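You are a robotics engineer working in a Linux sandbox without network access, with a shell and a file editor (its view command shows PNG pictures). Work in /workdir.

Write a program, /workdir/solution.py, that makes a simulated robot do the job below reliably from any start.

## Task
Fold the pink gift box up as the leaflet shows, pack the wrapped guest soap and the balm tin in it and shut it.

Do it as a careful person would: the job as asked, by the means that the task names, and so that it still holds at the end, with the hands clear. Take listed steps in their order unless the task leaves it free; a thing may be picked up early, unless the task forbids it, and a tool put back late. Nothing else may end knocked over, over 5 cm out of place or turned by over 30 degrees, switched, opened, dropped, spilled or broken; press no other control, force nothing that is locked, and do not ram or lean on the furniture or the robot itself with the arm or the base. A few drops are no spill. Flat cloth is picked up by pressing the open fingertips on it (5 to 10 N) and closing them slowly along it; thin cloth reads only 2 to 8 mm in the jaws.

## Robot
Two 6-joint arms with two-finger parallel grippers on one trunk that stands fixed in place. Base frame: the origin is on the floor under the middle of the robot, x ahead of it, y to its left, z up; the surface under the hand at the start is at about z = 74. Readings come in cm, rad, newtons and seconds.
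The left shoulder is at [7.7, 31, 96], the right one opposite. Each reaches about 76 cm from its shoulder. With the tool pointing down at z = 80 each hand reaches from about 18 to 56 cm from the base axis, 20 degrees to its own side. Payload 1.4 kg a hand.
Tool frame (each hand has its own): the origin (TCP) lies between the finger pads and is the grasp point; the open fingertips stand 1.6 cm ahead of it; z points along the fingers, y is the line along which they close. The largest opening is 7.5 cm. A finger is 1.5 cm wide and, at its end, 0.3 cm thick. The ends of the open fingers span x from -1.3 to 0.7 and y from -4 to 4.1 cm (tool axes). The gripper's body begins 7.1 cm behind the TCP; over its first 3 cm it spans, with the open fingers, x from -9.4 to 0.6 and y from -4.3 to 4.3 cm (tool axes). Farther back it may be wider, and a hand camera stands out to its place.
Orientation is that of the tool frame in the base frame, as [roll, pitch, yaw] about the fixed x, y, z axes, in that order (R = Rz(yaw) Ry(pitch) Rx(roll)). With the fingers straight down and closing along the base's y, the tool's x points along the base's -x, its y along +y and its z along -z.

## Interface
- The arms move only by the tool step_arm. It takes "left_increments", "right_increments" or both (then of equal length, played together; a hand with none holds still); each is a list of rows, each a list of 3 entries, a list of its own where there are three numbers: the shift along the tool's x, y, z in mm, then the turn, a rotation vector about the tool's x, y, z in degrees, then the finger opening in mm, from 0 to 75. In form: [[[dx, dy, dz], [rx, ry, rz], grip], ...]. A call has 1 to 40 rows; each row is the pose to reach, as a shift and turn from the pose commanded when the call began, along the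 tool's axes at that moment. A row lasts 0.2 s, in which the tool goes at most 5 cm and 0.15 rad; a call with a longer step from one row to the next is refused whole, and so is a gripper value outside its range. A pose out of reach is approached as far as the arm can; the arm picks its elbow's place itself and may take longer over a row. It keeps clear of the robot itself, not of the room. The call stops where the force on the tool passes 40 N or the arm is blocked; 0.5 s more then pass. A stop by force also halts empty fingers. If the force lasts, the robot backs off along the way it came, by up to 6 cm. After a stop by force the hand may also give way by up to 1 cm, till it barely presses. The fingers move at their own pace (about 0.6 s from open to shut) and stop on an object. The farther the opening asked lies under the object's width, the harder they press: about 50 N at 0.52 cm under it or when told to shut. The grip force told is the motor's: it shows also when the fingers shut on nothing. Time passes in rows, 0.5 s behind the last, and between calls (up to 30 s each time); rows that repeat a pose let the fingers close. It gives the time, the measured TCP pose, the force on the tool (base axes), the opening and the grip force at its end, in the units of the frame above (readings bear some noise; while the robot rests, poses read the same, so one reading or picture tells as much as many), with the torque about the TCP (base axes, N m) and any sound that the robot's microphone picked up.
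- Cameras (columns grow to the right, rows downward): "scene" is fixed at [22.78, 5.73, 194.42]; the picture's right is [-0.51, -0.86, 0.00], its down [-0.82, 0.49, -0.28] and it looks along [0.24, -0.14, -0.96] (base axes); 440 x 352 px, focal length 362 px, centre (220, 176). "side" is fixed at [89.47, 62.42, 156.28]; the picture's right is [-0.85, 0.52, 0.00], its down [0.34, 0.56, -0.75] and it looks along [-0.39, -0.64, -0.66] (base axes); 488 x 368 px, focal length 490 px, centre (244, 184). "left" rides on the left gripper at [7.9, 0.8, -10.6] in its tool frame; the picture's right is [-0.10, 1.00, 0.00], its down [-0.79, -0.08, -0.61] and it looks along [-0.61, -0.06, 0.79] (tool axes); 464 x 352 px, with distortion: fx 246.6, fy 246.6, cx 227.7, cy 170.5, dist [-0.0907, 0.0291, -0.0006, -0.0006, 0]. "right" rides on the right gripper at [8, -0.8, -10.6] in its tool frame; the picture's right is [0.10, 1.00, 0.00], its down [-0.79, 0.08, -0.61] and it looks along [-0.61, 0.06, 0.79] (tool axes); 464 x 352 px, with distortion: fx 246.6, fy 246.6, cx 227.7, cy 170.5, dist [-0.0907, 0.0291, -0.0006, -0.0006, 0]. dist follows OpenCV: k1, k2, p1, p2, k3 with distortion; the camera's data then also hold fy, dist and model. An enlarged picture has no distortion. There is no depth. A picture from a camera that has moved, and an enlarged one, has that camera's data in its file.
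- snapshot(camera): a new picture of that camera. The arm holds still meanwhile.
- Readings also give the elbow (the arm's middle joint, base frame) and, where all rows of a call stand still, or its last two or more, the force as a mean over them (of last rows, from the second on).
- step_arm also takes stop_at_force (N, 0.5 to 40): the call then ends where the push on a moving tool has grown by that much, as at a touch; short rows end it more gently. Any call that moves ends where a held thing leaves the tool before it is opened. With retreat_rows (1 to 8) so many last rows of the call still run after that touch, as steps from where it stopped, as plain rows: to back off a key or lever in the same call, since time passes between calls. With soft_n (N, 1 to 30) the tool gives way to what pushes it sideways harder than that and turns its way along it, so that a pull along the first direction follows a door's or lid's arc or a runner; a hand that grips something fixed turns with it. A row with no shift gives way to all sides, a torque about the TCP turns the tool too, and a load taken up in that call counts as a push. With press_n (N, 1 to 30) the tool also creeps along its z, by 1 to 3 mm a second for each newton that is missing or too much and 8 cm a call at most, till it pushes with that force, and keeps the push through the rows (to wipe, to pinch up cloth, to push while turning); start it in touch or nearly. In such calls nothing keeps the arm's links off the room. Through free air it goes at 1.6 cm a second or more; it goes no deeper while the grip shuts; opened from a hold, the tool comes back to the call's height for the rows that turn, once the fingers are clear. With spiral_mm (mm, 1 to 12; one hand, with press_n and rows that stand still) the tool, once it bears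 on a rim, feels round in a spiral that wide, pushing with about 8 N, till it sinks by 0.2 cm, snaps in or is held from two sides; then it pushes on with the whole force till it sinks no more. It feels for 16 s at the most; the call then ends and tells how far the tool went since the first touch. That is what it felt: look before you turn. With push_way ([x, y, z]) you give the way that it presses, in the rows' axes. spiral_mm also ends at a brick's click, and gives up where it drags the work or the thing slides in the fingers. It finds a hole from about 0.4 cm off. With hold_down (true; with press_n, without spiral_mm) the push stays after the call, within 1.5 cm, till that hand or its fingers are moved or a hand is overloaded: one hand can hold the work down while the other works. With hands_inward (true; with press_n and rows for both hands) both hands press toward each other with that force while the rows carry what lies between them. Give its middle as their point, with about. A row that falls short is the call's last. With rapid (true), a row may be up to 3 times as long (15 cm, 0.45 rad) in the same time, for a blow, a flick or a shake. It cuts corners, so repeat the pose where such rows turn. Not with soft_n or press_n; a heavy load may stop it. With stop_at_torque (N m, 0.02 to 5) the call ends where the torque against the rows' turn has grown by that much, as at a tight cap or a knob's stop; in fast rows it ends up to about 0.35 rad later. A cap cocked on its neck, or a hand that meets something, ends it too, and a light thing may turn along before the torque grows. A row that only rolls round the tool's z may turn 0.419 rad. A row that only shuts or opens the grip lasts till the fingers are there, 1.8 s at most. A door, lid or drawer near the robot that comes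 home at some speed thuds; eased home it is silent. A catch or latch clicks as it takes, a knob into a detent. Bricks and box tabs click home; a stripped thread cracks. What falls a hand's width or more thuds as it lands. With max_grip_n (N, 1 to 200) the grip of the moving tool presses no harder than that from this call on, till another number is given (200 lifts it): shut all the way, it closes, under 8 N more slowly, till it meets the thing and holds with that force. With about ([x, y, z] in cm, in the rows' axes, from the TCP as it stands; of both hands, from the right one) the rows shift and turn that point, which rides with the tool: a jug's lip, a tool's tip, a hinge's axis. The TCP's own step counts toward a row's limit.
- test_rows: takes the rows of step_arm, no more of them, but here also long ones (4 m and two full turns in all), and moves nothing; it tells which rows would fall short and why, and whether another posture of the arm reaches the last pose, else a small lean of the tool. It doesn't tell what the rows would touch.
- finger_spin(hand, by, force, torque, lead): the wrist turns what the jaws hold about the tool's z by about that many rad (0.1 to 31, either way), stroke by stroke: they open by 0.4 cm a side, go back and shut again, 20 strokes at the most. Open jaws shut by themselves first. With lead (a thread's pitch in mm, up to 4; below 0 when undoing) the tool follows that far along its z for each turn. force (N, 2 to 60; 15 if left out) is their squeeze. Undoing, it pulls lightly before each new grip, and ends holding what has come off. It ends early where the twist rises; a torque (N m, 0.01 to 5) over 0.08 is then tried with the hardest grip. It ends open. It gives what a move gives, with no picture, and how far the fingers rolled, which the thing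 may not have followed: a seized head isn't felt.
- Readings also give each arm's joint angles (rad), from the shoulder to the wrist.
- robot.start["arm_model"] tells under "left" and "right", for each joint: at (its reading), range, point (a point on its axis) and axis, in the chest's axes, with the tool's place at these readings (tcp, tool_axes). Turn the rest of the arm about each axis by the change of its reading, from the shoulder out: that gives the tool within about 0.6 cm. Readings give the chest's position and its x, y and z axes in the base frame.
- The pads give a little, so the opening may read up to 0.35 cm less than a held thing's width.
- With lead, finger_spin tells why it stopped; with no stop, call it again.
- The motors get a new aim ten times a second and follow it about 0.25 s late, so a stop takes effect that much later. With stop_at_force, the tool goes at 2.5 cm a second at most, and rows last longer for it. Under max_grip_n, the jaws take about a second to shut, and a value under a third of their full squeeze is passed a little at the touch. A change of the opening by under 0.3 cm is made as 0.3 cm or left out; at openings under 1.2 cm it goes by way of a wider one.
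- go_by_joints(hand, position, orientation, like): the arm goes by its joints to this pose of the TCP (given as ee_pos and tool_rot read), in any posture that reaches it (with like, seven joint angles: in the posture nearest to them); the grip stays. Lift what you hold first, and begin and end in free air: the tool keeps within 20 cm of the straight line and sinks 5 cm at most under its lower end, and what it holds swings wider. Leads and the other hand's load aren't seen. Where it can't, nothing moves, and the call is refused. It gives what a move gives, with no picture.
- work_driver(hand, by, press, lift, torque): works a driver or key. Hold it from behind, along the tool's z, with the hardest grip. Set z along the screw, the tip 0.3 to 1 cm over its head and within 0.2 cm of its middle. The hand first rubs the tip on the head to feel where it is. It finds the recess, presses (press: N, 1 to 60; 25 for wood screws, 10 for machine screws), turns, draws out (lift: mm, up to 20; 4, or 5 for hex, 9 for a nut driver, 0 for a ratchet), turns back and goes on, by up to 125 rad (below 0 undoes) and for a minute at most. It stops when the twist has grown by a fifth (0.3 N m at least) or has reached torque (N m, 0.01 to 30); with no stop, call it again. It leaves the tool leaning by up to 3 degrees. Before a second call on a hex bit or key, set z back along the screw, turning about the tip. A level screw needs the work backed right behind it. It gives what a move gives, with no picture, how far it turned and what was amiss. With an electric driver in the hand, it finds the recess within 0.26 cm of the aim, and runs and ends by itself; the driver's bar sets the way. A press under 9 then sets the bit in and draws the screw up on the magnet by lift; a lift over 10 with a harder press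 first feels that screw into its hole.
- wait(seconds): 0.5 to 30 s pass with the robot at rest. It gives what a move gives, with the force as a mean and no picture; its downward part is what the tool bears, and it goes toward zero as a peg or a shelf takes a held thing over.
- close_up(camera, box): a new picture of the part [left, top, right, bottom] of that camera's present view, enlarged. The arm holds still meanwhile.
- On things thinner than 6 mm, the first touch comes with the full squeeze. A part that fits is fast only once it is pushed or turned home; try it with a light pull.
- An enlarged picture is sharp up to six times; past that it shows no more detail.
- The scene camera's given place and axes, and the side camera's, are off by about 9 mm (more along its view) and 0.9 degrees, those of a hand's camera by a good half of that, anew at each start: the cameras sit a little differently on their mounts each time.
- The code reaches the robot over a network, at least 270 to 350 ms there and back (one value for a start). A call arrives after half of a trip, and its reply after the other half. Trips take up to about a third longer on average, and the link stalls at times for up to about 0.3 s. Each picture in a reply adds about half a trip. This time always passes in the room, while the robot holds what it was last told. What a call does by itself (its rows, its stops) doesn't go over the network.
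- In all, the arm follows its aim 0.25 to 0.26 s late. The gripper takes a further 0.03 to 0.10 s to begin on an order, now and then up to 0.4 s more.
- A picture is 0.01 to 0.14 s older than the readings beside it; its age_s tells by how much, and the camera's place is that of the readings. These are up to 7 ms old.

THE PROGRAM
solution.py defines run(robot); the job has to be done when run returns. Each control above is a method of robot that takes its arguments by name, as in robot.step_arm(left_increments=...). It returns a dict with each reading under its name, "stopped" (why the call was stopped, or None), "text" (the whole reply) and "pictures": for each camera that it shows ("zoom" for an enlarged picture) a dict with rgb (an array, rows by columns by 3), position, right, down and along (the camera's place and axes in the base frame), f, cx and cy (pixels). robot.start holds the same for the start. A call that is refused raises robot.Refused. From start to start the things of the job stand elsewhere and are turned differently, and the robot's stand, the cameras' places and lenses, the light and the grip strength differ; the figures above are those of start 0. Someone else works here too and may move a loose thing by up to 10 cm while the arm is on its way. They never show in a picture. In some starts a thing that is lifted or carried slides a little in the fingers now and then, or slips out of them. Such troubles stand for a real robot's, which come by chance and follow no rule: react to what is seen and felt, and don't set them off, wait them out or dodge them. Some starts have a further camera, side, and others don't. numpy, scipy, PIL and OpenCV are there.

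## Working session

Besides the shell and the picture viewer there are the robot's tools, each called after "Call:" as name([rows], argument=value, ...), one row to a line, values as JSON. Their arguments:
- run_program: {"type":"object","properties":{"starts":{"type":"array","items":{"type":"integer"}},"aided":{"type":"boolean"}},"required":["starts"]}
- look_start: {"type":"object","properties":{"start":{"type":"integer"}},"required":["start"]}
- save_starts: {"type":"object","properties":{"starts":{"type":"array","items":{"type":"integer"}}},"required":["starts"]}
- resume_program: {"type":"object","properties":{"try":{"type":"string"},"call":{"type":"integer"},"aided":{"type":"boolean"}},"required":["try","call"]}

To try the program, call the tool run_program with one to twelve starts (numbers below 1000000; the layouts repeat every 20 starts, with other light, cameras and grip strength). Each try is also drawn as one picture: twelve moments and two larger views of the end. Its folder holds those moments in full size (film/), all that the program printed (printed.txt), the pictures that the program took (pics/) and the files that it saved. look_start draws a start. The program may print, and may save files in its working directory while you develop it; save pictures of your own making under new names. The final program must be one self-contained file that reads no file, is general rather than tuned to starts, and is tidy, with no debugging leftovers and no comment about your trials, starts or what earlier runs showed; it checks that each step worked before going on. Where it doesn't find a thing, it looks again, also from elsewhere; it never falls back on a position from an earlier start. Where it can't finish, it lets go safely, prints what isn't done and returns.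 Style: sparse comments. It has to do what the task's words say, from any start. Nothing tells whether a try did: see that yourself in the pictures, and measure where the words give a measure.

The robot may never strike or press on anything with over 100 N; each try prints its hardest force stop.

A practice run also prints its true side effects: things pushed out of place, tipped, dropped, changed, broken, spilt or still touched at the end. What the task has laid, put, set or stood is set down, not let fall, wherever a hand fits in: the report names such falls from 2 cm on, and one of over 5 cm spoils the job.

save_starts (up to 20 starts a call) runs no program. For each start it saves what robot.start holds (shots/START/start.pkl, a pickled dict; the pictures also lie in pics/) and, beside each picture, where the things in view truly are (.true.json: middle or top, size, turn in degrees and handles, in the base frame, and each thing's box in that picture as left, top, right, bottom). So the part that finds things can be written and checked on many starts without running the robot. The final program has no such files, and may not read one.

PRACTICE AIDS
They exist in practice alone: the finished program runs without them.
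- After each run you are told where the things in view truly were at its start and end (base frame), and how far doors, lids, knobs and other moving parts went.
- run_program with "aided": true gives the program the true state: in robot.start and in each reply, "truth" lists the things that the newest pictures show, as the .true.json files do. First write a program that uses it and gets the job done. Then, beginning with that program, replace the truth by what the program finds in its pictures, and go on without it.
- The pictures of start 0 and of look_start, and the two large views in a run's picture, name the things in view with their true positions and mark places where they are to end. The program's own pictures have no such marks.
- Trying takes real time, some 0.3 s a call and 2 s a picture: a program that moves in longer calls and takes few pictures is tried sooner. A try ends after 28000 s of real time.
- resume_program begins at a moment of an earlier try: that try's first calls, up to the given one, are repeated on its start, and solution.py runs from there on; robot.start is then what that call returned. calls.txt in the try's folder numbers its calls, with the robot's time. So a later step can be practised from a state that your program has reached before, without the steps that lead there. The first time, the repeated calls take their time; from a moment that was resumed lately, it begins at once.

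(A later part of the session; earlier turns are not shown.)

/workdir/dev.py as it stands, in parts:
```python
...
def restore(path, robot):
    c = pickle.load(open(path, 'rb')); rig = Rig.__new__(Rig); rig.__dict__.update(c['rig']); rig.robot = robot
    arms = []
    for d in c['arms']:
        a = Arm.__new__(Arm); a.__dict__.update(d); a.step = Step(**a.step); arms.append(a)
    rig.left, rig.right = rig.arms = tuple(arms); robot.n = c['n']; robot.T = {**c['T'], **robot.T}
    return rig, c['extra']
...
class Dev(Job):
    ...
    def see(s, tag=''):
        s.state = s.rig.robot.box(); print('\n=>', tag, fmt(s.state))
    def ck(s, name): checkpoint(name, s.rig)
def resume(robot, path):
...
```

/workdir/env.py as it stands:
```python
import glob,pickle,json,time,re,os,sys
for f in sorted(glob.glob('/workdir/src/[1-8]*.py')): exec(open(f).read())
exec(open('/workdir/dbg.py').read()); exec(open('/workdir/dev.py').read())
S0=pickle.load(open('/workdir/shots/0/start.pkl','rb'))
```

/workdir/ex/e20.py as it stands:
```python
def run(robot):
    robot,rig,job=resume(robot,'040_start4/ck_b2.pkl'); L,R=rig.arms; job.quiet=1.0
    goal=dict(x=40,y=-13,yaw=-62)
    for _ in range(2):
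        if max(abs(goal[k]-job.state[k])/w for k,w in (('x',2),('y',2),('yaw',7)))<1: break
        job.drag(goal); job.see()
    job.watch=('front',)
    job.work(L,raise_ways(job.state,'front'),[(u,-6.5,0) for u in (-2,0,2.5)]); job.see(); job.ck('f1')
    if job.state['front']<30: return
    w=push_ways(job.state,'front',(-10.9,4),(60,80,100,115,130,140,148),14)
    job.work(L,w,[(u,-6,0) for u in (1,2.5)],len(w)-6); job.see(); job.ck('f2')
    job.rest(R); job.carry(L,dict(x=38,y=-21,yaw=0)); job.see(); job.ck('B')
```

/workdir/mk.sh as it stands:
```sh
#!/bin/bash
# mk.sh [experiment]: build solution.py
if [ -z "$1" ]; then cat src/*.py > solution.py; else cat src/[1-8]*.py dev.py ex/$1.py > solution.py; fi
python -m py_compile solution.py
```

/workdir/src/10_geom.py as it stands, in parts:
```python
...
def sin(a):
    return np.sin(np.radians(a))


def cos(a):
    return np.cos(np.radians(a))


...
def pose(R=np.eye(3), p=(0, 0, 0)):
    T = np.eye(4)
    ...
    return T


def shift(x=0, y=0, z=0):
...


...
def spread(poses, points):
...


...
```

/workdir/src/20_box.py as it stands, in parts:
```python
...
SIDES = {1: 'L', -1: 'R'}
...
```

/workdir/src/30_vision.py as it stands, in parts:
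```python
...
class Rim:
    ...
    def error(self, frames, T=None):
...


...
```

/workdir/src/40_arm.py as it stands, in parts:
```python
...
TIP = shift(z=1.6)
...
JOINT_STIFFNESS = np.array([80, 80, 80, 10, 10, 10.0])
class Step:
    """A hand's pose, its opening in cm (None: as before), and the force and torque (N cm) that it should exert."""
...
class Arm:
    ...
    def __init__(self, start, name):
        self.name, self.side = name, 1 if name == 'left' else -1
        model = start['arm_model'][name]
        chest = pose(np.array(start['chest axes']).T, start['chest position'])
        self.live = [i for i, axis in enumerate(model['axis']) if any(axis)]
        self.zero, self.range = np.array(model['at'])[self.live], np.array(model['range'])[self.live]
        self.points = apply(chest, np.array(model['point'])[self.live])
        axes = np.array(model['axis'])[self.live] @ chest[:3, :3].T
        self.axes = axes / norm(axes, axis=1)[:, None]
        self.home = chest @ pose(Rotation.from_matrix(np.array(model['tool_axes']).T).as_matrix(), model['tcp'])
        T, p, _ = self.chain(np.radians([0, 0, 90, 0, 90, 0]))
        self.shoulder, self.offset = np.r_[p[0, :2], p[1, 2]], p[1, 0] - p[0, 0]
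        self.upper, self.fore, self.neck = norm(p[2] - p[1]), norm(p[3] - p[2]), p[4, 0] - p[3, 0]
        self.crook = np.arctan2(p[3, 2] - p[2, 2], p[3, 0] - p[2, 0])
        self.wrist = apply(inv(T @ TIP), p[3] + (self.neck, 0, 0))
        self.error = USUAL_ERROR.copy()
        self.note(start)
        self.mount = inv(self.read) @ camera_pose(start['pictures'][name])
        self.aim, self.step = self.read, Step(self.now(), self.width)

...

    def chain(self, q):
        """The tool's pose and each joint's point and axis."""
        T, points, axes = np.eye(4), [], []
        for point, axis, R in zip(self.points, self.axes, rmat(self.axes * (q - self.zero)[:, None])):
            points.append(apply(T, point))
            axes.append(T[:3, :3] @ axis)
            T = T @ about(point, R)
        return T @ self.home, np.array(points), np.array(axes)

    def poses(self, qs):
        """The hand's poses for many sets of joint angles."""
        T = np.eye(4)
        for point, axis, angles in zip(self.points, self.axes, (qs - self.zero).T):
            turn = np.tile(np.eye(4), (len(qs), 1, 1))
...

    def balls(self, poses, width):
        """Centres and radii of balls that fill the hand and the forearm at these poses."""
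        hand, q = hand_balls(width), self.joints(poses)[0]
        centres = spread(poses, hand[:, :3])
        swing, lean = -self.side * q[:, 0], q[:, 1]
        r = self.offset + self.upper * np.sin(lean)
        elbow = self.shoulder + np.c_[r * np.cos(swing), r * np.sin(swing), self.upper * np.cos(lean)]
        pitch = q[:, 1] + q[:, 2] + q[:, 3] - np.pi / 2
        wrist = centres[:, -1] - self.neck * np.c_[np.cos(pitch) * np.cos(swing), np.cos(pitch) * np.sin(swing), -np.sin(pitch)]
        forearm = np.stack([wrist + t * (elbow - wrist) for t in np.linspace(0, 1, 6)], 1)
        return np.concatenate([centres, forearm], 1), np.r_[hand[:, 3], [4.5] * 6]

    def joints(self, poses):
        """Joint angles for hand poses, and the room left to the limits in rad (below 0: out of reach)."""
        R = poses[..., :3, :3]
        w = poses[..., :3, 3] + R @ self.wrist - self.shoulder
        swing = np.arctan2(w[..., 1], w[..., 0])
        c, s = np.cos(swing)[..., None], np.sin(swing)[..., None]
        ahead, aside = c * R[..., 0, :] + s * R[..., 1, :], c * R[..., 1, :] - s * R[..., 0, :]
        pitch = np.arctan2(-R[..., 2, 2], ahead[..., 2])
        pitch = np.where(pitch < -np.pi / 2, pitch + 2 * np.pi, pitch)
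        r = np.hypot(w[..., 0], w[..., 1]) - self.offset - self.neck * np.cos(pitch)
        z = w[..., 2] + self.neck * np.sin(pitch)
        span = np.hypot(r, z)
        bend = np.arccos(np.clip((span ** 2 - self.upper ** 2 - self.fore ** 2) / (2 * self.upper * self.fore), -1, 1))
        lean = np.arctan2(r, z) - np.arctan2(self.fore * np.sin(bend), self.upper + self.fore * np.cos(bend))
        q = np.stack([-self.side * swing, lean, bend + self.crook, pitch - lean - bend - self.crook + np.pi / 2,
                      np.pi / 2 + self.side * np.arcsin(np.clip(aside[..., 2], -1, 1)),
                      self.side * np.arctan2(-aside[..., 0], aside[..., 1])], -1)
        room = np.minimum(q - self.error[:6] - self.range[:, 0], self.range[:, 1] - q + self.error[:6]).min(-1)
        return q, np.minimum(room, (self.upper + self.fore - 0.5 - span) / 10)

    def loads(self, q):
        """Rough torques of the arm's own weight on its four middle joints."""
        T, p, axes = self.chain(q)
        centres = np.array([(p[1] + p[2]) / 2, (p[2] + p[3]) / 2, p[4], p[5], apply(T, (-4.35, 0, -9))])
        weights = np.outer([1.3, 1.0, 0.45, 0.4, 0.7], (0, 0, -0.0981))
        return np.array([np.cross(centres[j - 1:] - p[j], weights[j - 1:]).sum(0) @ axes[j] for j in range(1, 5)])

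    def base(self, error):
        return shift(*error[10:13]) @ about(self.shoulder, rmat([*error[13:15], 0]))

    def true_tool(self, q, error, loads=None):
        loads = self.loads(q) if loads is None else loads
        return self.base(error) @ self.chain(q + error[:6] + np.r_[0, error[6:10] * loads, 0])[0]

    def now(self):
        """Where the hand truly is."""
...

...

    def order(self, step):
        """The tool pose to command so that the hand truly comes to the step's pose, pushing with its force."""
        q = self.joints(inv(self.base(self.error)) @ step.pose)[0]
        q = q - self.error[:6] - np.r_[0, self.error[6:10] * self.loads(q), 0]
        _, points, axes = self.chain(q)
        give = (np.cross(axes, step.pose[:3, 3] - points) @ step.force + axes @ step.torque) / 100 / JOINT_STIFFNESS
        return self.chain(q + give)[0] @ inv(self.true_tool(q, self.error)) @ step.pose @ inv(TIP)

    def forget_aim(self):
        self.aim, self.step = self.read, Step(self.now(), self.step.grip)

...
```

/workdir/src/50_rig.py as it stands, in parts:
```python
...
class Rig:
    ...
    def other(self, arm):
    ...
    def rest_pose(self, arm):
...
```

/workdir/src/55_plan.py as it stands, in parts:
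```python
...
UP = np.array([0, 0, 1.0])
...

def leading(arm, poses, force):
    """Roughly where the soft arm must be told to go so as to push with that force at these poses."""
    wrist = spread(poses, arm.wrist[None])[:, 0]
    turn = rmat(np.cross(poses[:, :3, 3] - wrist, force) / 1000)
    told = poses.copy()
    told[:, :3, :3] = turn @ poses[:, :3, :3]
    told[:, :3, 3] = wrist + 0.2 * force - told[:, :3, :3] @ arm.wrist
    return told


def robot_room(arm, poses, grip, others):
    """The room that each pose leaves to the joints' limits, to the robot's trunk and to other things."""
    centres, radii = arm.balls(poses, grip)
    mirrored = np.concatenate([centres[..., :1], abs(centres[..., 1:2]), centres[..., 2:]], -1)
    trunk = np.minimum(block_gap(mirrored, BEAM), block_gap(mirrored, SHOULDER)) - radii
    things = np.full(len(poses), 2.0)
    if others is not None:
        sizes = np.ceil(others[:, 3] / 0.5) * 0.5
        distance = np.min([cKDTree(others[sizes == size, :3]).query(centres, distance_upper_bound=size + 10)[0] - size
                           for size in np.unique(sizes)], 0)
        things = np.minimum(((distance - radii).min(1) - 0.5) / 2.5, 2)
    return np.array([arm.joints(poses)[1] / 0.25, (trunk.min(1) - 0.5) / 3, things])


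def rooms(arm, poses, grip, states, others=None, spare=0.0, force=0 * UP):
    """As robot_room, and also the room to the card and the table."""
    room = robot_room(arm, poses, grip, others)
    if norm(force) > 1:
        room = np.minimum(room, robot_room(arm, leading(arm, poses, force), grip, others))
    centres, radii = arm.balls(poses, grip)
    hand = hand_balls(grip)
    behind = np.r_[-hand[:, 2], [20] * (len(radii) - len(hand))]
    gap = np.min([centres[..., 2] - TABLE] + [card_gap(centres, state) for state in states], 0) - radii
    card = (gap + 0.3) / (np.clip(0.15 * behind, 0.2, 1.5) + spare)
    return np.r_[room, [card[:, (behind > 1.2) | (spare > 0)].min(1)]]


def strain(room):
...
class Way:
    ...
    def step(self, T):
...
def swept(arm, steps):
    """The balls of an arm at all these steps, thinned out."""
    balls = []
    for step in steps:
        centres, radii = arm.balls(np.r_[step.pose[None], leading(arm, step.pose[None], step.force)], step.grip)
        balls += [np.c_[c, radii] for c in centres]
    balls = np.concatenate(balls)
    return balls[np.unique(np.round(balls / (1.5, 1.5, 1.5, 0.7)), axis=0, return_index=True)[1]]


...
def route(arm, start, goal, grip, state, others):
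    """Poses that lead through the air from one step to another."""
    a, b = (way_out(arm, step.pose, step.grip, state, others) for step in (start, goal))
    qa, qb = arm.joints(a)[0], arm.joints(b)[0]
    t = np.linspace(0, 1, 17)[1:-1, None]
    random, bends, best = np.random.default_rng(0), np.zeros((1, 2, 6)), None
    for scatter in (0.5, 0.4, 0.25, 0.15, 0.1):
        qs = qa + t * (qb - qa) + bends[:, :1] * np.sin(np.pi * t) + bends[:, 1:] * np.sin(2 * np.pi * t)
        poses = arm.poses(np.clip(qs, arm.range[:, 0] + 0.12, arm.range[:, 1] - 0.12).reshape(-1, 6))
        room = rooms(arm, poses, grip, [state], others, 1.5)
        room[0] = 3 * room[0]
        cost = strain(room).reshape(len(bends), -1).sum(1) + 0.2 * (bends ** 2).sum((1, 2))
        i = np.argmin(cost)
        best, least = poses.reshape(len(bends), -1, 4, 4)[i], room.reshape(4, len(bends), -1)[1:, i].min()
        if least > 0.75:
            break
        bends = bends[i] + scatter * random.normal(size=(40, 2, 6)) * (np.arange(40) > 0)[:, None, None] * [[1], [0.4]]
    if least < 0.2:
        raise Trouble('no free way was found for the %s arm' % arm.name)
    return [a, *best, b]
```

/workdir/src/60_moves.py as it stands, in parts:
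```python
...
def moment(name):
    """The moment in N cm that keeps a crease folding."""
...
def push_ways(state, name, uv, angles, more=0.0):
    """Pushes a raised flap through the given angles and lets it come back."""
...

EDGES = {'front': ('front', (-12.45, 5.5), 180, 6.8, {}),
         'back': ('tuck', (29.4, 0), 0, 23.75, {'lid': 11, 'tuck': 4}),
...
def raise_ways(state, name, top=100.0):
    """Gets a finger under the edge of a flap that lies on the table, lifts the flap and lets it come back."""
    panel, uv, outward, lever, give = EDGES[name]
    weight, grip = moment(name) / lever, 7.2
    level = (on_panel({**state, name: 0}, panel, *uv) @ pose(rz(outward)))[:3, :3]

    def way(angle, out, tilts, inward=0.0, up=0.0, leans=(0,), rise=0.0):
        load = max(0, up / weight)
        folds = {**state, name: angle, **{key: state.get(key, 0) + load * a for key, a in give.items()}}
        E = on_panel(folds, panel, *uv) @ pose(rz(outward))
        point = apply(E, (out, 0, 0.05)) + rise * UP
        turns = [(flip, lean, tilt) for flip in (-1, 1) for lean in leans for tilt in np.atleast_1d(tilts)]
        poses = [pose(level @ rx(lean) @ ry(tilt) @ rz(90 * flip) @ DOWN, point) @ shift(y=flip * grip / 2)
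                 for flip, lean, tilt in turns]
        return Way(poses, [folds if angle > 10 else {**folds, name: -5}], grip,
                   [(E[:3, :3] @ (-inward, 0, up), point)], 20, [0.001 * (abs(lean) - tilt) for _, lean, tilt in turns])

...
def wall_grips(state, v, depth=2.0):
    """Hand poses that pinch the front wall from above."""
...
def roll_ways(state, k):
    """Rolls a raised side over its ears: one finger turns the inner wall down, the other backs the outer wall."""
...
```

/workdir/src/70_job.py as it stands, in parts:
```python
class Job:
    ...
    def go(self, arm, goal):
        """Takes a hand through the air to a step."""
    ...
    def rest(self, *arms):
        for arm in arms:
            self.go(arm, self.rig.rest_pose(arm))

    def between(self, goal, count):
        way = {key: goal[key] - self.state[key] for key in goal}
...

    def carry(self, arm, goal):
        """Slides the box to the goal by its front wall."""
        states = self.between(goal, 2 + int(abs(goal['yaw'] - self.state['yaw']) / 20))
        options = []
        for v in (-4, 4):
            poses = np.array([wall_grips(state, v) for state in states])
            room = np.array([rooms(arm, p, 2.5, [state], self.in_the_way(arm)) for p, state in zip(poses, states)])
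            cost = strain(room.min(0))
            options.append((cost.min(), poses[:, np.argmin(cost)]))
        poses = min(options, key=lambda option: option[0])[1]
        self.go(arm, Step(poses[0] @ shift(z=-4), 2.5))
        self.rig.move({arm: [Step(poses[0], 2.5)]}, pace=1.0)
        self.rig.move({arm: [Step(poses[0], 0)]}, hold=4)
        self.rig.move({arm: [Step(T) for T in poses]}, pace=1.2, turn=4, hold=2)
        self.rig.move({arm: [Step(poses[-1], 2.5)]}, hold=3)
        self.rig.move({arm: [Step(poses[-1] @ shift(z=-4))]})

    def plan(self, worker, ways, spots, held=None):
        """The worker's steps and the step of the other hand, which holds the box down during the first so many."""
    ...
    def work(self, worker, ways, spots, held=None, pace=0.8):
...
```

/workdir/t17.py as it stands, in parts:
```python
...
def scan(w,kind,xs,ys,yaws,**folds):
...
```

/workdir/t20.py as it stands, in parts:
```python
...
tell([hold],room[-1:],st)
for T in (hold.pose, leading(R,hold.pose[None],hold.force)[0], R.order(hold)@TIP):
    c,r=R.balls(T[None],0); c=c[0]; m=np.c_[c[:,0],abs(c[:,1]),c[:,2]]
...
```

```bash
cd /workdir && python - <<'EOF'
s=open('src/40_arm.py').read()
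a=s.index("    def chain(self, q):")
b=s.index("    def balls(self")
s=s[:a]+'''    def chain(self, q):
        """The tool's pose and each joint's point and axis, for one set of joint angles or many."""
        angles = (q - self.zero)[..., None, None]
        R = np.eye(3) + np.sin(angles) * self.skews + (1 - np.cos(angles)) * (self.skews @ self.skews)
        links = np.zeros(q.shape + (4, 4))
        links[..., :3, :3], links[..., 3, 3] = R, 1
        links[..., :3, 3] = self.points - (R @ self.points[..., None])[..., 0]
        for j in range(1, 6):
            links[..., j, :, :] = links[..., j - 1, :, :] @ links[..., j, :, :]
        points = (links[..., :3, :3] @ self.points[..., None])[..., 0] + links[..., :3, 3]
        return links[..., 5, :, :] @ self.home, points, (links[..., :3, :3] @ self.axes[..., None])[..., 0]

'''+s[b:]
s=s.replace('''        self.home = chest''','''        self.skews = np.cross(np.eye(3), self.axes[:, None])
        self.home = chest''')
a=s.index("    def loads(self, q):")
b=s.index("    def base(self")
s=s[:a]+'''    def loads(self, q):
        """Rough torques of the arm's own weight on its joints, but for the first and the last."""
        T, p, axes = self.chain(q)
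        hand = spread(T, np.array([[-4.35, 0, -9]]))
        centres = np.concatenate([(p[..., 1:3, :] + p[..., 2:4, :]) / 2, p[..., 4:, :], hand], -2)
        borne = np.triu(np.ones((4, 5))) * (1.3, 1.0, 0.45, 0.4, 0.7)
        levers = borne @ centres - borne.sum(1)[:, None] * p[..., 1:5, :]
        return np.sum(np.cross(levers, (0, 0, -0.0981)) * axes[..., 1:5, :], -1)

    def sag(self, q, error, loads=None):
        """How far the joints truly are from their readings."""
        loads = self.loads(q) if loads is None else loads
        return error[:6] + (error[6:10] * loads) @ np.eye(6)[1:5]

'''+s[b:]
s=s.replace('''        loads = self.loads(q) if loads is None else loads
        return self.base(error) @ self.chain(q + error[:6] + np.r_[0, error[6:10] * loads, 0])[0]''','''        return self.base(error) @ self.chain(q + self.sag(q, error, loads))[0]''')
a=s.index("    def order(self, step):")
b=s.index("    def forget_aim")
s=s[:a]+'''    def told(self, poses, force, torque):
        """The hand poses to command so that the hand truly comes to these, exerting that force and torque."""
        q = self.joints(inv(self.base(self.error)) @ poses)[0]
        q = q - self.sag(q, self.error)
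        _, points, axes = self.chain(q)
        give = (np.cross(axes, poses[..., None, :3, 3] - points) @ force + axes @ torque) / 100 / JOINT_STIFFNESS
        return self.chain(q + give)[0] @ inv(self.true_tool(q, self.error)) @ poses

    def order(self, step):
        return self.told(step.pose, step.force, step.torque) @ inv(TIP)

'''+s[b:]
s=s.replace("np.minimum(q - self.error[:6] - self.range[:, 0], self.range[:, 1] - q + self.error[:6])","np.minimum(q - self.range[:, 0], self.range[:, 1] - q)")
open('src/40_arm.py','w').write(s)
s=open('src/55_plan.py').read()
a=s.index("def leading(")
b=s.index("def robot_room")
s=s[:a]+s[b:]
s=s.replace('''    room = robot_room(arm, poses, grip, others)
    if norm(force) > 1:
        room = np.minimum(room, robot_room(arm, leading(arm, poses, force), grip, others))
''','''    room = robot_room(arm, arm.told(poses, force, 0 * UP), grip, others)
    if norm(force) > 1:
        room = np.minimum(room, robot_room(arm, poses, grip, others))
''')
s=s.replace("np.r_[step.pose[None], leading(arm, step.pose[None], step.force)]","np.array([step.pose, arm.told(step.pose, step.force, step.torque)])")
s=s.replace("poses = arm.poses(np.clip(qs, arm.range[:, 0] + 0.12, arm.range[:, 1] - 0.12).reshape(-1, 6))","poses = arm.chain(np.clip(qs, arm.range[:, 0] + 0.15, arm.range[:, 1] - 0.15).reshape(-1, 6))[0] @ TIP")
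open('src/55_plan.py','w').write(s)
s=open('dev.py').read()
s=s.replace("a.step = Step(**a.step); arms","a.step = Step(**a.step); a.skews = np.cross(np.eye(3), a.axes[:, None]); arms")
open('dev.py','w').write(s)
EOF
sed -i 's/leading(R,hold.pose\[None\],hold.force)\[0\], //' t20.py; cat >> t20.py <<'EOF'
print(R.now()[:3,3], R.chain(R.q)[0][:3,3], R.read[:3,3], R.loads(R.q))
import cProfile; cProfile.run("job.plan(L,raise_ways(st,'front'),[(u,-6.5,0) for u in (-2,0,2.5)])",'/tmp/p'); import pstats; pstats.Stats('/tmp/p').sort_stats('tottime').print_stats(5)
EOF
python t20.py | grep -v '^$' | cut -c1-200
```

```text
  p  2.5  -6.5  0.3 az   66 tilt 12 spin  -18 [2.  1.2 0.9 1.6]
[ 35.14 -17.99  74.3 ] [ 0.21  0.   -0.98] [-0.93 -0.31 -0.2 ] 6.048282107292512 [ 24.35 -20.68  85.3 ] 2.3 58 67 [ 24.43  28.04 124.73  16.28  94.93   5.96]
[ 31.54 -19.93  72.02] [ 0.07 -0.05 -1.  ] [-0.94 -0.33 -0.05] 4.1653318500696885 [ 22.47 -22.16  84.56] 2.3 58 67 [ 23.52  32.3  125.93  19.35  94.05   4.39]
[ 30.99 -13.55  78.91] [ 29.82 -14.34  79.89] [ 29.85 -14.34  79.9 ] [ 4.96  4.08  0.7  -0.19]
Sun Dec 27 03:57:06 2026    /tmp/p
         107612 function calls in 2.062 seconds
   Ordered by: internal time
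   List reduced from 200 to 5 due to restriction <5>
   ncalls  tottime  percall  cumtime  percall filename:lineno(function)
     1517    0.791    0.001    0.791    0.001 {method 'reduce' of 'numpy.ufunc' objects}
       31    0.617    0.020    1.394    0.045 <string>:16(card_gap)
       46    0.429    0.009    0.515    0.011 <string>:29(robot_room)
      265    0.034    0.000    0.035    0.000 <string>:86(chain)
       92    0.021    0.000    0.039    0.000 <string>:25(block_gap)
```

```bash
cd /workdir
./mk.sh e20
```

```text
(no output)
```

Call:
resume_program(try="040_start4", call=105, aided=true)

```text
start 4: the program ran to its end; ended at 370 s after 37 calls; force stops 0; side effects: none; picture: runs/043_start4/film.png
truly, at the start (base frame, cm): pink gift box middle [32.2, -17.3, 74.1], turned -93.0 degrees; wrapped guest soap middle [43.8, 26.1, 75.4], turned -95.0 degrees; pink gift box inside top [32.6, -17.4, 74.3], turned -93.0 degrees; balm tin middle [43.0, 16.8, 75.3], turned -95.0 degrees; pink gift box back wall middle [41.2, -17.8, 74.1], turned to -0.0 degrees (shut 90.0, open 0.0); pink gift box left inner wall middle [33.1, 2.3, 74.1], turned to 0.0 degrees (shut 90.0, open 0.0); pink gift box left wall top middle [32.9, -1.4, 74.1], turned to 0.0 degrees (shut 90.0, open 0.0); pink gift box left back ear middle [41.6, -6.8, 74.1], turned to 0.0 degrees (shut 90.0, open 0.0); pink gift box left outer wall middle [32.7, -5.1, 74.1], turned to -0.0 degrees (shut 90.0, open 0.0); pink gift box front wall middle [23.1, -16.9, 74.1], turned to -0.0 degrees (shut 90.0, open 0.0); pink gift box right back ear middle [40.5, -28.8, 74.1], turned to 0.0 degrees (shut 90.0, open 0.0); pink gift box right outer wall middle [31.6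, -29.6, 74.1], turned to -0.0 degrees (shut 90.0, open 0.0); pink gift box lid middle [50.1, -18.2, 74.1], turned to -0.0 degrees (shut 90.0, open 0.0); pink gift box left front ear middle [23.8, -5.9, 74.1], turned to -0.0 degrees (shut 90.0, open 0.0); pink gift box left lid wing middle [50.6, -8.0, 74.1], turned to 0.0 degrees (shut 90.0, open 0.0); bamboo tray middle [43.4, 22.0, 74.6], turned -95.0 degrees
truly, at the end (base frame, cm): pink gift box middle [40.3, -14.4, 74.1], turned -163.0 degrees; wrapped guest soap middle [43.8, 26.1, 75.4], turned -95.0 degrees; pink gift box inside top [40.4, -14.8, 74.3], turned -163.0 degrees; balm tin middle [43.0, 16.8, 75.3], turned -95.0 degrees; pink gift box right back ear middle [31.8, -24.1, 77.2], turned to -0.9 degrees (shut 90.0, open 0.0); pink gift box right outer wall middle [28.6, -18.1, 74.2], turned to 0.0 degrees (shut 90.0, open 0.0); pink gift box back wall middle [42.3, -20.8, 77.4], turned to 71.7 degrees (shut 90.0, open 0.0); pink gift box right wall top middle [25.0, -19.2, 74.2], turned to 0.2 degrees (shut 90.0, open 0.0); pink gift box front wall middle [37.6, -5.8, 74.2], turned to 0.2 degrees (shut 90.0, open 0.0); pink gift box right lid wing middle [33.3, -26.3, 85.9], turned to 0.1 degrees (shut 90.0, open 0.0); pink gift box left front ear middle [48.1, -2.6, 74.2], turned to 0.0 degrees (shut 90.0, open 0.0); pink gift box right front ear middle [27.1, -9.2, 74.2], turned to 0.3 degrees (shut 90.0, open 0.0); pink gift box lid middle [43.0, -23.2, 85.9], turned to 3.0 degrees (shut 90.0, open 0.0); pink gift box right inner wall middle [21.5, -20.3, 74.2], turned to -0.1 degrees (shut 90.0, open 0.0); pink gift box left outer wall middle [52.0, -10.7, 74.2], turned to 0.0 degrees (shut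 90.0, open 0.0); pink gift box left back ear middle [52.8, -17.5, 77.2], turned to -0.9 degrees (shut 90.0, open 0.0)
truly, parts that move: pink gift box back wall turns from 90 (shut) to 0 (open) degrees: -0 at the start, -0 to 79.2 on the way, 71.7 at the end; pink gift box left inner wall turns from 90 (shut) to 0 (open) degrees: 0 at the start, 0 to 0.1 on the way, 0.1 at the end; pink gift box left wall top turns from 90 (shut) to 0 (open) degrees: 0 at the start, -0.1 to 0 on the way, -0.1 at the end; pink gift box left back ear turns from 90 (shut) to 0 (open) degrees: 0 at the start, -0.9 to 0 on the way, -0.9 at the end; pink gift box left outer wall turns from 90 (shut) to 0 (open) degrees: -0 at the start, -0 to -0 on the way, 0 at the end; pink gift box front wall turns from 90 (shut) to 0 (open) degrees: -0 at the start, -0 to 2 on the way, 0.2 at the end; pink gift box right back ear turns from 90 (shut) to 0 (open) degrees: 0 at the start, -0.9 to 0 on the way, -0.9 at the end; pink gift box right outer wall turns from 90 (shut) to 0 (open) degrees: -0 at the start, -0 to -0 on the way, 0 at the end
drag [ -9  11   0 -12] 0.5
drag [ -9 -11   0  12] -0.1
drag [ -9 -11   0  19] -0.6
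drag [-9  0  0 19] -0.2

=>  x=40.0 y=-13.1 yaw=-72.9 back=73 back earL=-1 back earR=-1 lid=3
drag [ -9  11   0 -12] 1.6

=>  x=40.2 y=-13.0 yaw=-66.1 back=72 back earL=-1 back earR=-1 lid=3
room [1.4 3.4 2.  1. ] hold [3.5 1.3 1.  1.6]
1:0.0 2:0.0 3:0.0 4:-0.0(1.2,0.8,0.2) 5:0.6(1.1,0.8,0.3) 6:1.1(1.0,0.8,0.4) 7:1.1(0.7,0.7,0.2) 8:1.1 9:1.1 10:1.1 11:1.1 12:1.1 13:1.0(1.5,0.5,0.3) 14:1.6(1.4,0.5,0.4) 15:2.0(1.4,0.5,0.4) 16:0.2(1.4,0.4,1.2) 17:0.2(3.0,0.5,4.2) 18:0.2(3.0,0.4,3.3) 19:0.2(2.0,0.2,2.7) 20:0.2(1.6,0.2,2.2) 21:0.2(1.6,0.3,2.6) 22:0.2(1.2,0.1,1.6) 23:0.2(0.8,-0.0,0.7) 24:0.2 25:0.2 
=>  x=40.8 y=-13.9 yaw=-71.9 back=72 back earL=-1 back earR=-1 lid=3
## checkpoint f1 call 142 t=370
```

```bash
cd /workdir && python - <<'EOF'
s=open('src/60_moves.py').read()
s=s.replace("(-12.45, 5.5), 180","(-12.45, 3.0), 180")
s=s.replace("weight, grip = moment(name) / lever, 7.2","weight = moment(name) / lever")
s=s.replace("        load = max(0, up / weight)\n","        load, grip = max(0, up / weight), np.interp(angle, (20, 45), (7.2, 3.2))\n")
open('src/60_moves.py','w').write(s)
EOF
cat > t18.py <<'EOF'
exec(open('t17.py').read().split("if __name__")[0])
def fr(st): return raise_ways(st,'front')[::2],[(0,-2,0),(2.5,-2,0),(-2,-2,0)],None
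scan(0,fr,(38,44),(-10,-17),(-45,-60,-75,-90),back=75)
def fp(st):
    w=push_ways(dict(st,front=45),'front',(-10.9,3),(60,80,100,115,130,140,148),12)
    return w[:-6],[(1,-3,0),(2.5,-3,0)],None
scan(0,fp,(38,44),(-10,-17),(-45,-60,-75,-90),back=75)
EOF
OMP_NUM_THREADS=1 python t18.py
sed -i 's/\[(u,-6.5,0) for u in (-2,0,2.5)\]/[(u,-2,0) for u in (-2,0,2.5)]/; s/(-10.9,4)/(-10.9,3)/; s/\[(u,-6,0) for u in (1,2.5)\]/[(u,-3,0) for u in (1,2.5)]/; s/040_start4.ck_b2/043_start4\/ck_f1/' ex/e20.py; ./mk.sh e20
```

```text
L fr ys (-10, -17)
            yaw -45       yaw -60       yaw -75       yaw -90
x=38  |  5/6   6/5  | 13/4  13/4  | 20/5   8/5  | 14/3  -3/3 
x=44  | 19/6  11/6  | 19/7  11/1  |  7/7  -1/0  | -4/7 -15/0 
L fp ys (-10, -17)
            yaw -45       yaw -60       yaw -75       yaw -90
x=38  | 11/10 12/9  | 12/11 12/11 | 16/9  16/7  | 15/10 13/8 
x=44  | 12/13 13/11 | 20/11 20/12 | 20/15 20/13 | 14/12 18/12
```

Call:
resume_program(try="043_start4", call=142, aided=true)

```text
start 4: the program crashed; ended at 495 s after 53 calls; force stops 0; side effects: none; picture: runs/044_start4/film.png
truly, at the start (base frame, cm): pink gift box middle [32.2, -17.3, 74.1], turned -93.0 degrees; wrapped guest soap middle [43.8, 26.1, 75.4], turned -95.0 degrees; pink gift box inside top [32.6, -17.4, 74.3], turned -93.0 degrees; balm tin middle [43.0, 16.8, 75.3], turned -95.0 degrees; pink gift box back wall middle [41.2, -17.8, 74.1], turned to -0.0 degrees (shut 90.0, open 0.0); pink gift box left inner wall middle [33.1, 2.3, 74.1], turned to 0.0 degrees (shut 90.0, open 0.0); pink gift box left wall top middle [32.9, -1.4, 74.1], turned to 0.0 degrees (shut 90.0, open 0.0); pink gift box left back ear middle [41.6, -6.8, 74.1], turned to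 0.0 degrees (shut 90.0, open 0.0); pink gift box left outer wall middle [32.7, -5.1, 74.1], turned to -0.0 degrees (shut 90.0, open 0.0); pink gift box front wall middle [23.1, -16.9, 74.1], turned to -0.0 degrees (shut 90.0, open 0.0); pink gift box right back ear middle [40.5, -28.8, 74.1], turned to 0.0 degrees (shut 90.0, open 0.0); pink gift box right outer wall middle [31.6, -29.6, 74.1], turned to -0.0 degrees (shut 90.0, open 0.0); pink gift box lid middle [50.1, -18.2, 74.1], turned to -0.0 degrees (shut 90.0, open 0.0); pink gift box left front ear middle [23.8, -5.9, 74.1], turned to -0.0 degrees (shut 90.0, open 0.0); pink gift box left lid wing middle [50.6, -8.0, 74.1], turned to 0.0 degrees (shut 90.0, open 0.0); bamboo tray middle [43.4, 22.0, 74.6], turned -95.0 degrees
truly, at the end (base frame, cm): pink gift box middle [41.4, -17.1, 74.1], turned -165.0 degrees; wrapped guest soap middle [43.8, 26.1, 75.4], turned -95.0 degrees; pink gift box inside top [41.5, -17.5, 74.3], turned -165.0 degrees; balm tin middle [43.0, 16.8, 75.3], turned -95.0 degrees; pink gift box front wall middle [39.7, -11.1, 77.5], turned to 80.4 degrees (shut 90.0, open 0.0); pink gift box right front ear middle [29.1, -13.9, 77.4], turned to -1.1 degrees (shut 90.0, open 0.0); pink gift box left front ear middle [50.3, -8.2, 77.4], turned to -1.1 degrees (shut 90.0, open 0.0); pink gift box lid middle [43.8, -26.2, 85.8], turned to 2.9 degrees (shut 90.0, open 0.0); pink gift box back wall middle [43.1, -23.6, 77.4], turned to 70.5 degrees (shut 90.0, open 0.0); pink gift box right outer wall middle [29.5, -20.3, 74.1], turned to -0.0 degrees (shut 90.0, open 0.0); pink gift box right lid wing middle [34.0, -28.9, 85.8], turned to 0.1 degrees (shut 90.0, open 0.0); pink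 gift box left outer wall middle [53.2, -13.9, 74.2], turned to 0.0 degrees (shut 90.0, open 0.0); pink gift box tuck flap middle [44.5, -28.6, 94.0], turned to -0.1 degrees (shut 90.0, open 0.0); pink gift box right back ear middle [32.5, -26.5, 77.2], turned to -0.8 degrees (shut 90.0, open 0.0); pink gift box left lid wing middle [53.7, -23.5, 85.8], turned to 0.2 degrees (shut 90.0, open 0.0); pink gift box right wall top middle [25.9, -21.2, 74.2], turned to 0.2 degrees (shut 90.0, open 0.0)
truly, parts that move: pink gift box back wall turns from 90 (shut) to 0 (open) degrees: -0 at the start, -0 to 79.2 on the way, 70.5 at the end; pink gift box left inner wall turns from 90 (shut) to 0 (open) degrees: 0 at the start, 0 to 0.1 on the way, 0.1 at the end; pink gift box left wall top turns from 90 (shut) to 0 (open) degrees: 0 at the start, -0.1 to 0 on the way, -0.1 at the end; pink gift box left back ear turns from 90 (shut) to 0 (open) degrees: 0 at the start, -0.9 to 0 on the way, -0.8 at the end; pink gift box left outer wall turns from 90 (shut) to 0 (open) degrees: -0 at the start, -0 to 0.1 on the way, 0 at the end; pink gift box front wall turns from 90 (shut) to 0 (open) degrees: -0 at the start, -0 to 139.4 on the way, 80.4 at the end; pink gift box right back ear turns from 90 (shut) to 0 (open) degrees: 0 at the start, -0.9 to 0 on the way, -0.8 at the end; pink gift box right outer wall turns from 90 (shut) to 0 (open) degrees: -0 at the start, -0 to 0.3 on the way, -0 at the end
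drag [ -9  11   0 -12] 1.1

=>  x=40.4 y=-13.5 yaw=-67.0 back=71 back earL=-1 back earR=-1 lid=3
room [1.6 2.7 2.  1. ] hold [2.4 1.2 0.6 1.2]
1:0.1 2:0.1 3:0.1 4:0.0 5:0.5 6:1.0 7:1.0 8:1.0 9:1.0 10:1.0 11:1.0 12:1.0 13:0.5 14:1.2 15:1.9 16:5.1 17:16(0.7,0.5,0.8) 18:21 19:41 20:45(-0.4,0.4,-0.9) 21:71 22:93 23:70 24:46 25:46 
=>  x=40.6 y=-13.6 yaw=-67.8 back=71 back earL=-1 front=46 back earR=-1 lid=3
## checkpoint f1 call 176 t=448
room [3.9 3.8 2.  1.1] hold [3.  1.3 0.8 0.8]
1:50 2:69 3:93(2.0,0.4,2.0) 4:106(1.7,0.4,1.6) 5:116(1.4,0.4,1.3) 6:129 7:135(-1.2,-0.3,-1.7) 8:139(-1.6,-0.4,-1.5) 9:95(-0.3,-0.1,-1.6) 10:80 11:80 12:80 
=>  x=42.0 y=-16.6 yaw=-74.2 back=70 back earL=-1 front=80 back earR=-1 lid=3 front earL=-1 front earR=-1
## checkpoint f2 call 193 t=489
 [195]>> left hand OOR: row 15 (row 15: joint 6 at its end (1 is at the shoulder); short by 1.7 cm and 0.035 rad)
Traceback (most recent call last):
  File "solution.py", line 1294, in run
    job.rest(R); job.carry(L,dict(x=38,y=-21,yaw=0)); job.see(); job.ck('B')
                 ~~~~~~~~~^^^^^^^^^^^^^^^^^^^^^^^^^^
  File "solution.py", line 1155, in carry
    self.go(arm, Step(poses[0] @ shift(z=-4), 2.5))
    ~~~~~~~^^^^^^^^^^^^^^^^^^^^^^^^^^^^^^^^^^^^^^^^
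  File "solution.py", line 1102, in go
    raise Trouble('the %s arm could not get where it was sent' % arm.name)
<run_path>.Trouble: the left arm could not get where it was sent
```

```bash
cd /workdir && python - <<'EOF'
s=open('src/70_job.py').read()
a=s.index("    def carry(self")
b=s.index("        self.go(arm, Step(poses[0] @ shift(z=-4), 2.5))")
s=s[:a]+'''    def carry(self, goal):
        """Slides the box toward the goal by its front wall, as far as one grip will do."""
        states = self.between({**goal, 'front': 90}, 3 + int(abs(goal['yaw'] - self.state['yaw']) / 15))
        poses = np.array([np.concatenate([wall_grips(state, v) for v in (-4, 0, 4)]) for state in states])
        options = []
        for arm in self.rig.arms:
            room = np.array([rooms(arm, p, 2.5, [state]) for p, state in zip(poses, states)])
            room = np.minimum.accumulate(np.minimum(room, rooms(arm, poses[0] @ shift(z=-4), 2.5, states[:1])))
            worth = np.arange(len(states))[:, None] / len(states) - 3 * strain(room.transpose(1, 0, 2))
            n, i = np.unravel_index(np.argmax(worth[1:]), worth[1:].shape)
            options.append((worth[n + 1, i], arm, poses[:n + 2, i]))
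        _, arm, poses = max(options, key=lambda option: option[0])
        self.rest(self.rig.other(arm))
'''+s[b:]
s=s.replace('''        for arm in arms:
            self.go(arm, self.rig.rest_pose(arm))''','''        for arm in arms:
            goal = self.rig.rest_pose(arm)
            if norm(goal.pose - arm.step.pose) > 1:
                self.go(arm, goal)''')
open('src/70_job.py','w').write(s)
s=open('dev.py').read()
s=s.replace("    def ck(s, name)",'''    def bring(s, how, **goal):
        for _ in range(4):
            if max(abs(goal[k] - s.state[k]) / w for k, w in (('x', 2), ('y', 2), ('yaw', 7))) < 1: break
            how(goal); s.see()
    def ck(s, name)''')
open('dev.py','w').write(s)
EOF
cat > ex/e21.py <<'EOF'
def run(robot):
    robot,rig,job=resume(robot,'044_start4/ck_f2.pkl'); L,R=rig.arms; job.quiet=1.2
    job.bring(job.carry,x=38,y=-21,yaw=0); job.ck('B')
    for k,w in ((1,L),(-1,R)):
        S=SIDES[k]; sp=[(u,-k*v,0) for u in (-2,0) for v in (2,5)]
        for nm,u in (('front ear',-7.65),('back ear',7.65)):
            job.watch=(nm+S,nm.split()[0])
            job.work(w,push_ways(job.state,nm+S,(u,12.5*k),(25,50,75,100,125,150)),sp); job.see()
    job.ck('ears'); job.rest(L,R); robot.snapshot(camera='side')
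EOF
./mk.sh e21
```

```text
(no output)
```

Call:
resume_program(try="044_start4", call=193, aided=true)

```text
start 4: the program ran to its end; ended at 670 s after 71 calls; force stops 0; side effects: none; picture: runs/045_start4/film.png
truly, at the start (base frame, cm): pink gift box middle [32.2, -17.3, 74.1], turned -93.0 degrees; wrapped guest soap middle [43.8, 26.1, 75.4], turned -95.0 degrees; pink gift box inside top [32.6, -17.4, 74.3], turned -93.0 degrees; balm tin middle [43.0, 16.8, 75.3], turned -95.0 degrees; pink gift box back wall middle [41.2, -17.8, 74.1], turned to -0.0 degrees (shut 90.0, open 0.0); pink gift box left inner wall middle [33.1, 2.3, 74.1], turned to 0.0 degrees (shut 90.0, open 0.0); pink gift box left wall top middle [32.9, -1.4, 74.1], turned to 0.0 degrees (shut 90.0, open 0.0); pink gift box left back ear middle [41.6, -6.8, 74.1], turned to 0.0 degrees (shut 90.0, open 0.0); pink gift box left outer wall middle [32.7, -5.1, 74.1], turned to -0.0 degrees (shut 90.0, open 0.0); pink gift box front wall middle [23.1, -16.9, 74.1], turned to -0.0 degrees (shut 90.0, open 0.0); pink gift box right back ear middle [40.5, -28.8, 74.1], turned to 0.0 degrees (shut 90.0, open 0.0); pink gift box right outer wall middle [31.6, -29.6, 74.1], turned to -0.0 degrees (shut 90.0, open 0.0); pink gift box lid middle [50.1, -18.2, 74.1], turned to -0.0 degrees (shut 90.0, open 0.0); pink gift box left front ear middle [23.8, -5.9, 74.1], turned to -0.0 degrees (shut 90.0, open 0.0); pink gift box left lid wing middle [50.6, -8.0, 74.1], turned to 0.0 degrees (shut 90.0, open 0.0); bamboo tray middle [43.4, 22.0, 74.6], turned -95.0 degrees
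truly, at the end (base frame, cm): pink gift box middle [38.5, -20.6, 74.1], turned -91.0 degrees; wrapped guest soap middle [43.8, 26.1, 75.4], turned -95.0 degrees; pink gift box inside top [38.9, -20.6, 74.3], turned -91.0 degrees; balm tin middle [43.0, 16.8, 75.3], turned -95.0 degrees; pink gift box right inner wall middle [38.2, -40.2, 74.2], turned to -0.1 degrees (shut 90.0, open 0.0); pink gift box right wall top middle [38.3, -36.6, 74.2], turned to 0.1 degrees (shut 90.0, open 0.0); pink gift box right front ear middle [33.6, -29.3, 78.2], turned to 83.2 degrees (shut 90.0, open 0.0); pink gift box right outer wall middle [38.3, -32.8, 74.2], turned to 0.0 degrees (shut 90.0, open 0.0); pink gift box right lid wing middle [50.2, -31.0, 84.8], turned to 0.0 degrees (shut 90.0, open 0.0); pink gift box right back ear middle [43.7, -30.0, 78.2], turned to 71.1 degrees (shut 90.0, open 0.0); pink gift box front wall middle [31.4, -20.5, 77.2], turned to 64.2 degrees (shut 90.0, open 0.0); bamboo tray middle [43.4, 22.0, 74.6], turned -95.0 degrees; pink gift box lid middle [50.3, -20.8, 84.8], turned to 2.9 degrees (shut 90.0, open 0.0); pink gift box tuck flap middle [54.4, -20.8, 92.3], turned to -0.1 degrees (shut 90.0, open 0.0); pink gift box back wall middle [46.0, -20.7, 77.1], turned to 58.6 degrees (shut 90.0, open 0.0); pink gift box left front ear middle [33.8, -11.7, 78.2], turned to 81.8 degrees (shut 90.0, open 0.0)
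truly, parts that move: pink gift box back wall turns from 90 (shut) to 0 (open) degrees: -0 at the start, -0 to 76.8 on the way, 58.6 at the end; pink gift box left inner wall turns from 90 (shut) to 0 (open) degrees: 0 at the start, 0 to 0.1 on the way, 0.1 at the end; pink gift box left wall top turns from 90 (shut) to 0 (open) degrees: 0 at the start, -0.1 to 0 on the way, -0.1 at the end; pink gift box left back ear turns from 90 (shut) to 0 (open) degrees: 0 at the start, -0.9 to 138.6 on the way, 70.9 at the end; pink gift box left outer wall turns from 90 (shut) to 0 (open) degrees: -0 at the start, -0 to 0.1 on the way, 0 at the end; pink gift box front wall turns from 90 (shut) to 0 (open) degrees: -0 at the start, -0 to 139.4 on the way, 64.2 at the end; pink gift box right back ear turns from 90 (shut) to 0 (open) degrees: 0 at the start, -1.1 to 138.6 on the way, 71.1 at the end; pink gift box right outer wall turns from 90 (shut) to 0 (open) degrees: -0 at the start, -0 to 0.3 on the way, 0 at the end

=>  x=39.1 y=-20.5 yaw=-0.9 back=69 back earL=-1 front=80 back earR=-1 lid=3 front earL=-1 front earR=-1
## checkpoint B call 200 t=513
room [2.6 1.2 2.  1.2] hold [4.  3.9 1.4 1.8]
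1:11/84 2:37/84 3:62/84(0.9,-0.5,0.7) 4:79/84 5:100/78 6:126/72 7:158/68 8:139/68 9:110/68 10:86/68 11:82/68 
=>  x=39.1 y=-20.5 yaw=-0.9 back=69 back earL=-1 front=68 back earR=-1 lid=3 front earL=82 front earR=-1
room [1.5 3.  2.  1. ] hold [1.6 4.  1.3 2.6]
1:7/69 2:41/73 3:60/77 4:80/77 5:98/71 6:118/66 7:139/56(0.9,0.2,0.9) 8:123/61 9:107/64 10:89/64 11:72/64 
=>  x=39.1 y=-20.6 yaw=-1.0 back=64 back earL=72 front=68 back earR=-1 lid=3 front earL=82 front earR=-1
room [1.4 1.5 2.  0.8] hold [1.3 3.3 2.  1.3]
1:8/75 2:32/77 3:52/84 4:79/84 5:106/76 6:131/70 7:161/63 8:135/63 9:111/63 10:92/64 11:83/64 
=>  x=39.1 y=-20.6 yaw=-1.0 back=64 back earL=71 front=64 lid=3 front earL=82 front earR=83
room [1.8 3.1 2.  1. ] hold [1.3 3.3 2.  1.4]
1:6/64 2:37/69 3:54/69 4:77/69 5:95/69 6:116/66 7:139/56 8:122/57 9:103/57 10:83/58 11:71/59 
=>  x=39.1 y=-20.1 back=59 back earL=71 front=64 back earR=71 lid=3 front earL=82 front earR=83
## checkpoint ears call 261 t=659
```

```bash
cd /workdir
cat > ex/e22.py <<'EOF'
def run(robot):
    robot,rig,job=resume(robot,'045_start4/ck_ears.pkl'); L,R=rig.arms; job.quiet=1.2
    k,w=1,L
    S=SIDES[k]; sp=[(u,-k*v,0) for u in (-2,0) for v in (2,5)]
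    job.watch=('outerL','topL','innerL')
    job.work(w,raise_ways(job.state,'outer'+S,100),sp); job.see(); job.ck('s1')
    if job.state['outerL']<25: return
    job.watch=('outerL','topL','innerL','back','front')
    job.work(w,roll_ways(job.state,k),sp,pace=.6); job.see(); job.ck('s2'); job.rest(L,R); robot.close_up(camera='side',box=[200,80,360,220])
EOF
./mk.sh e22
```

```text
(no output)
```

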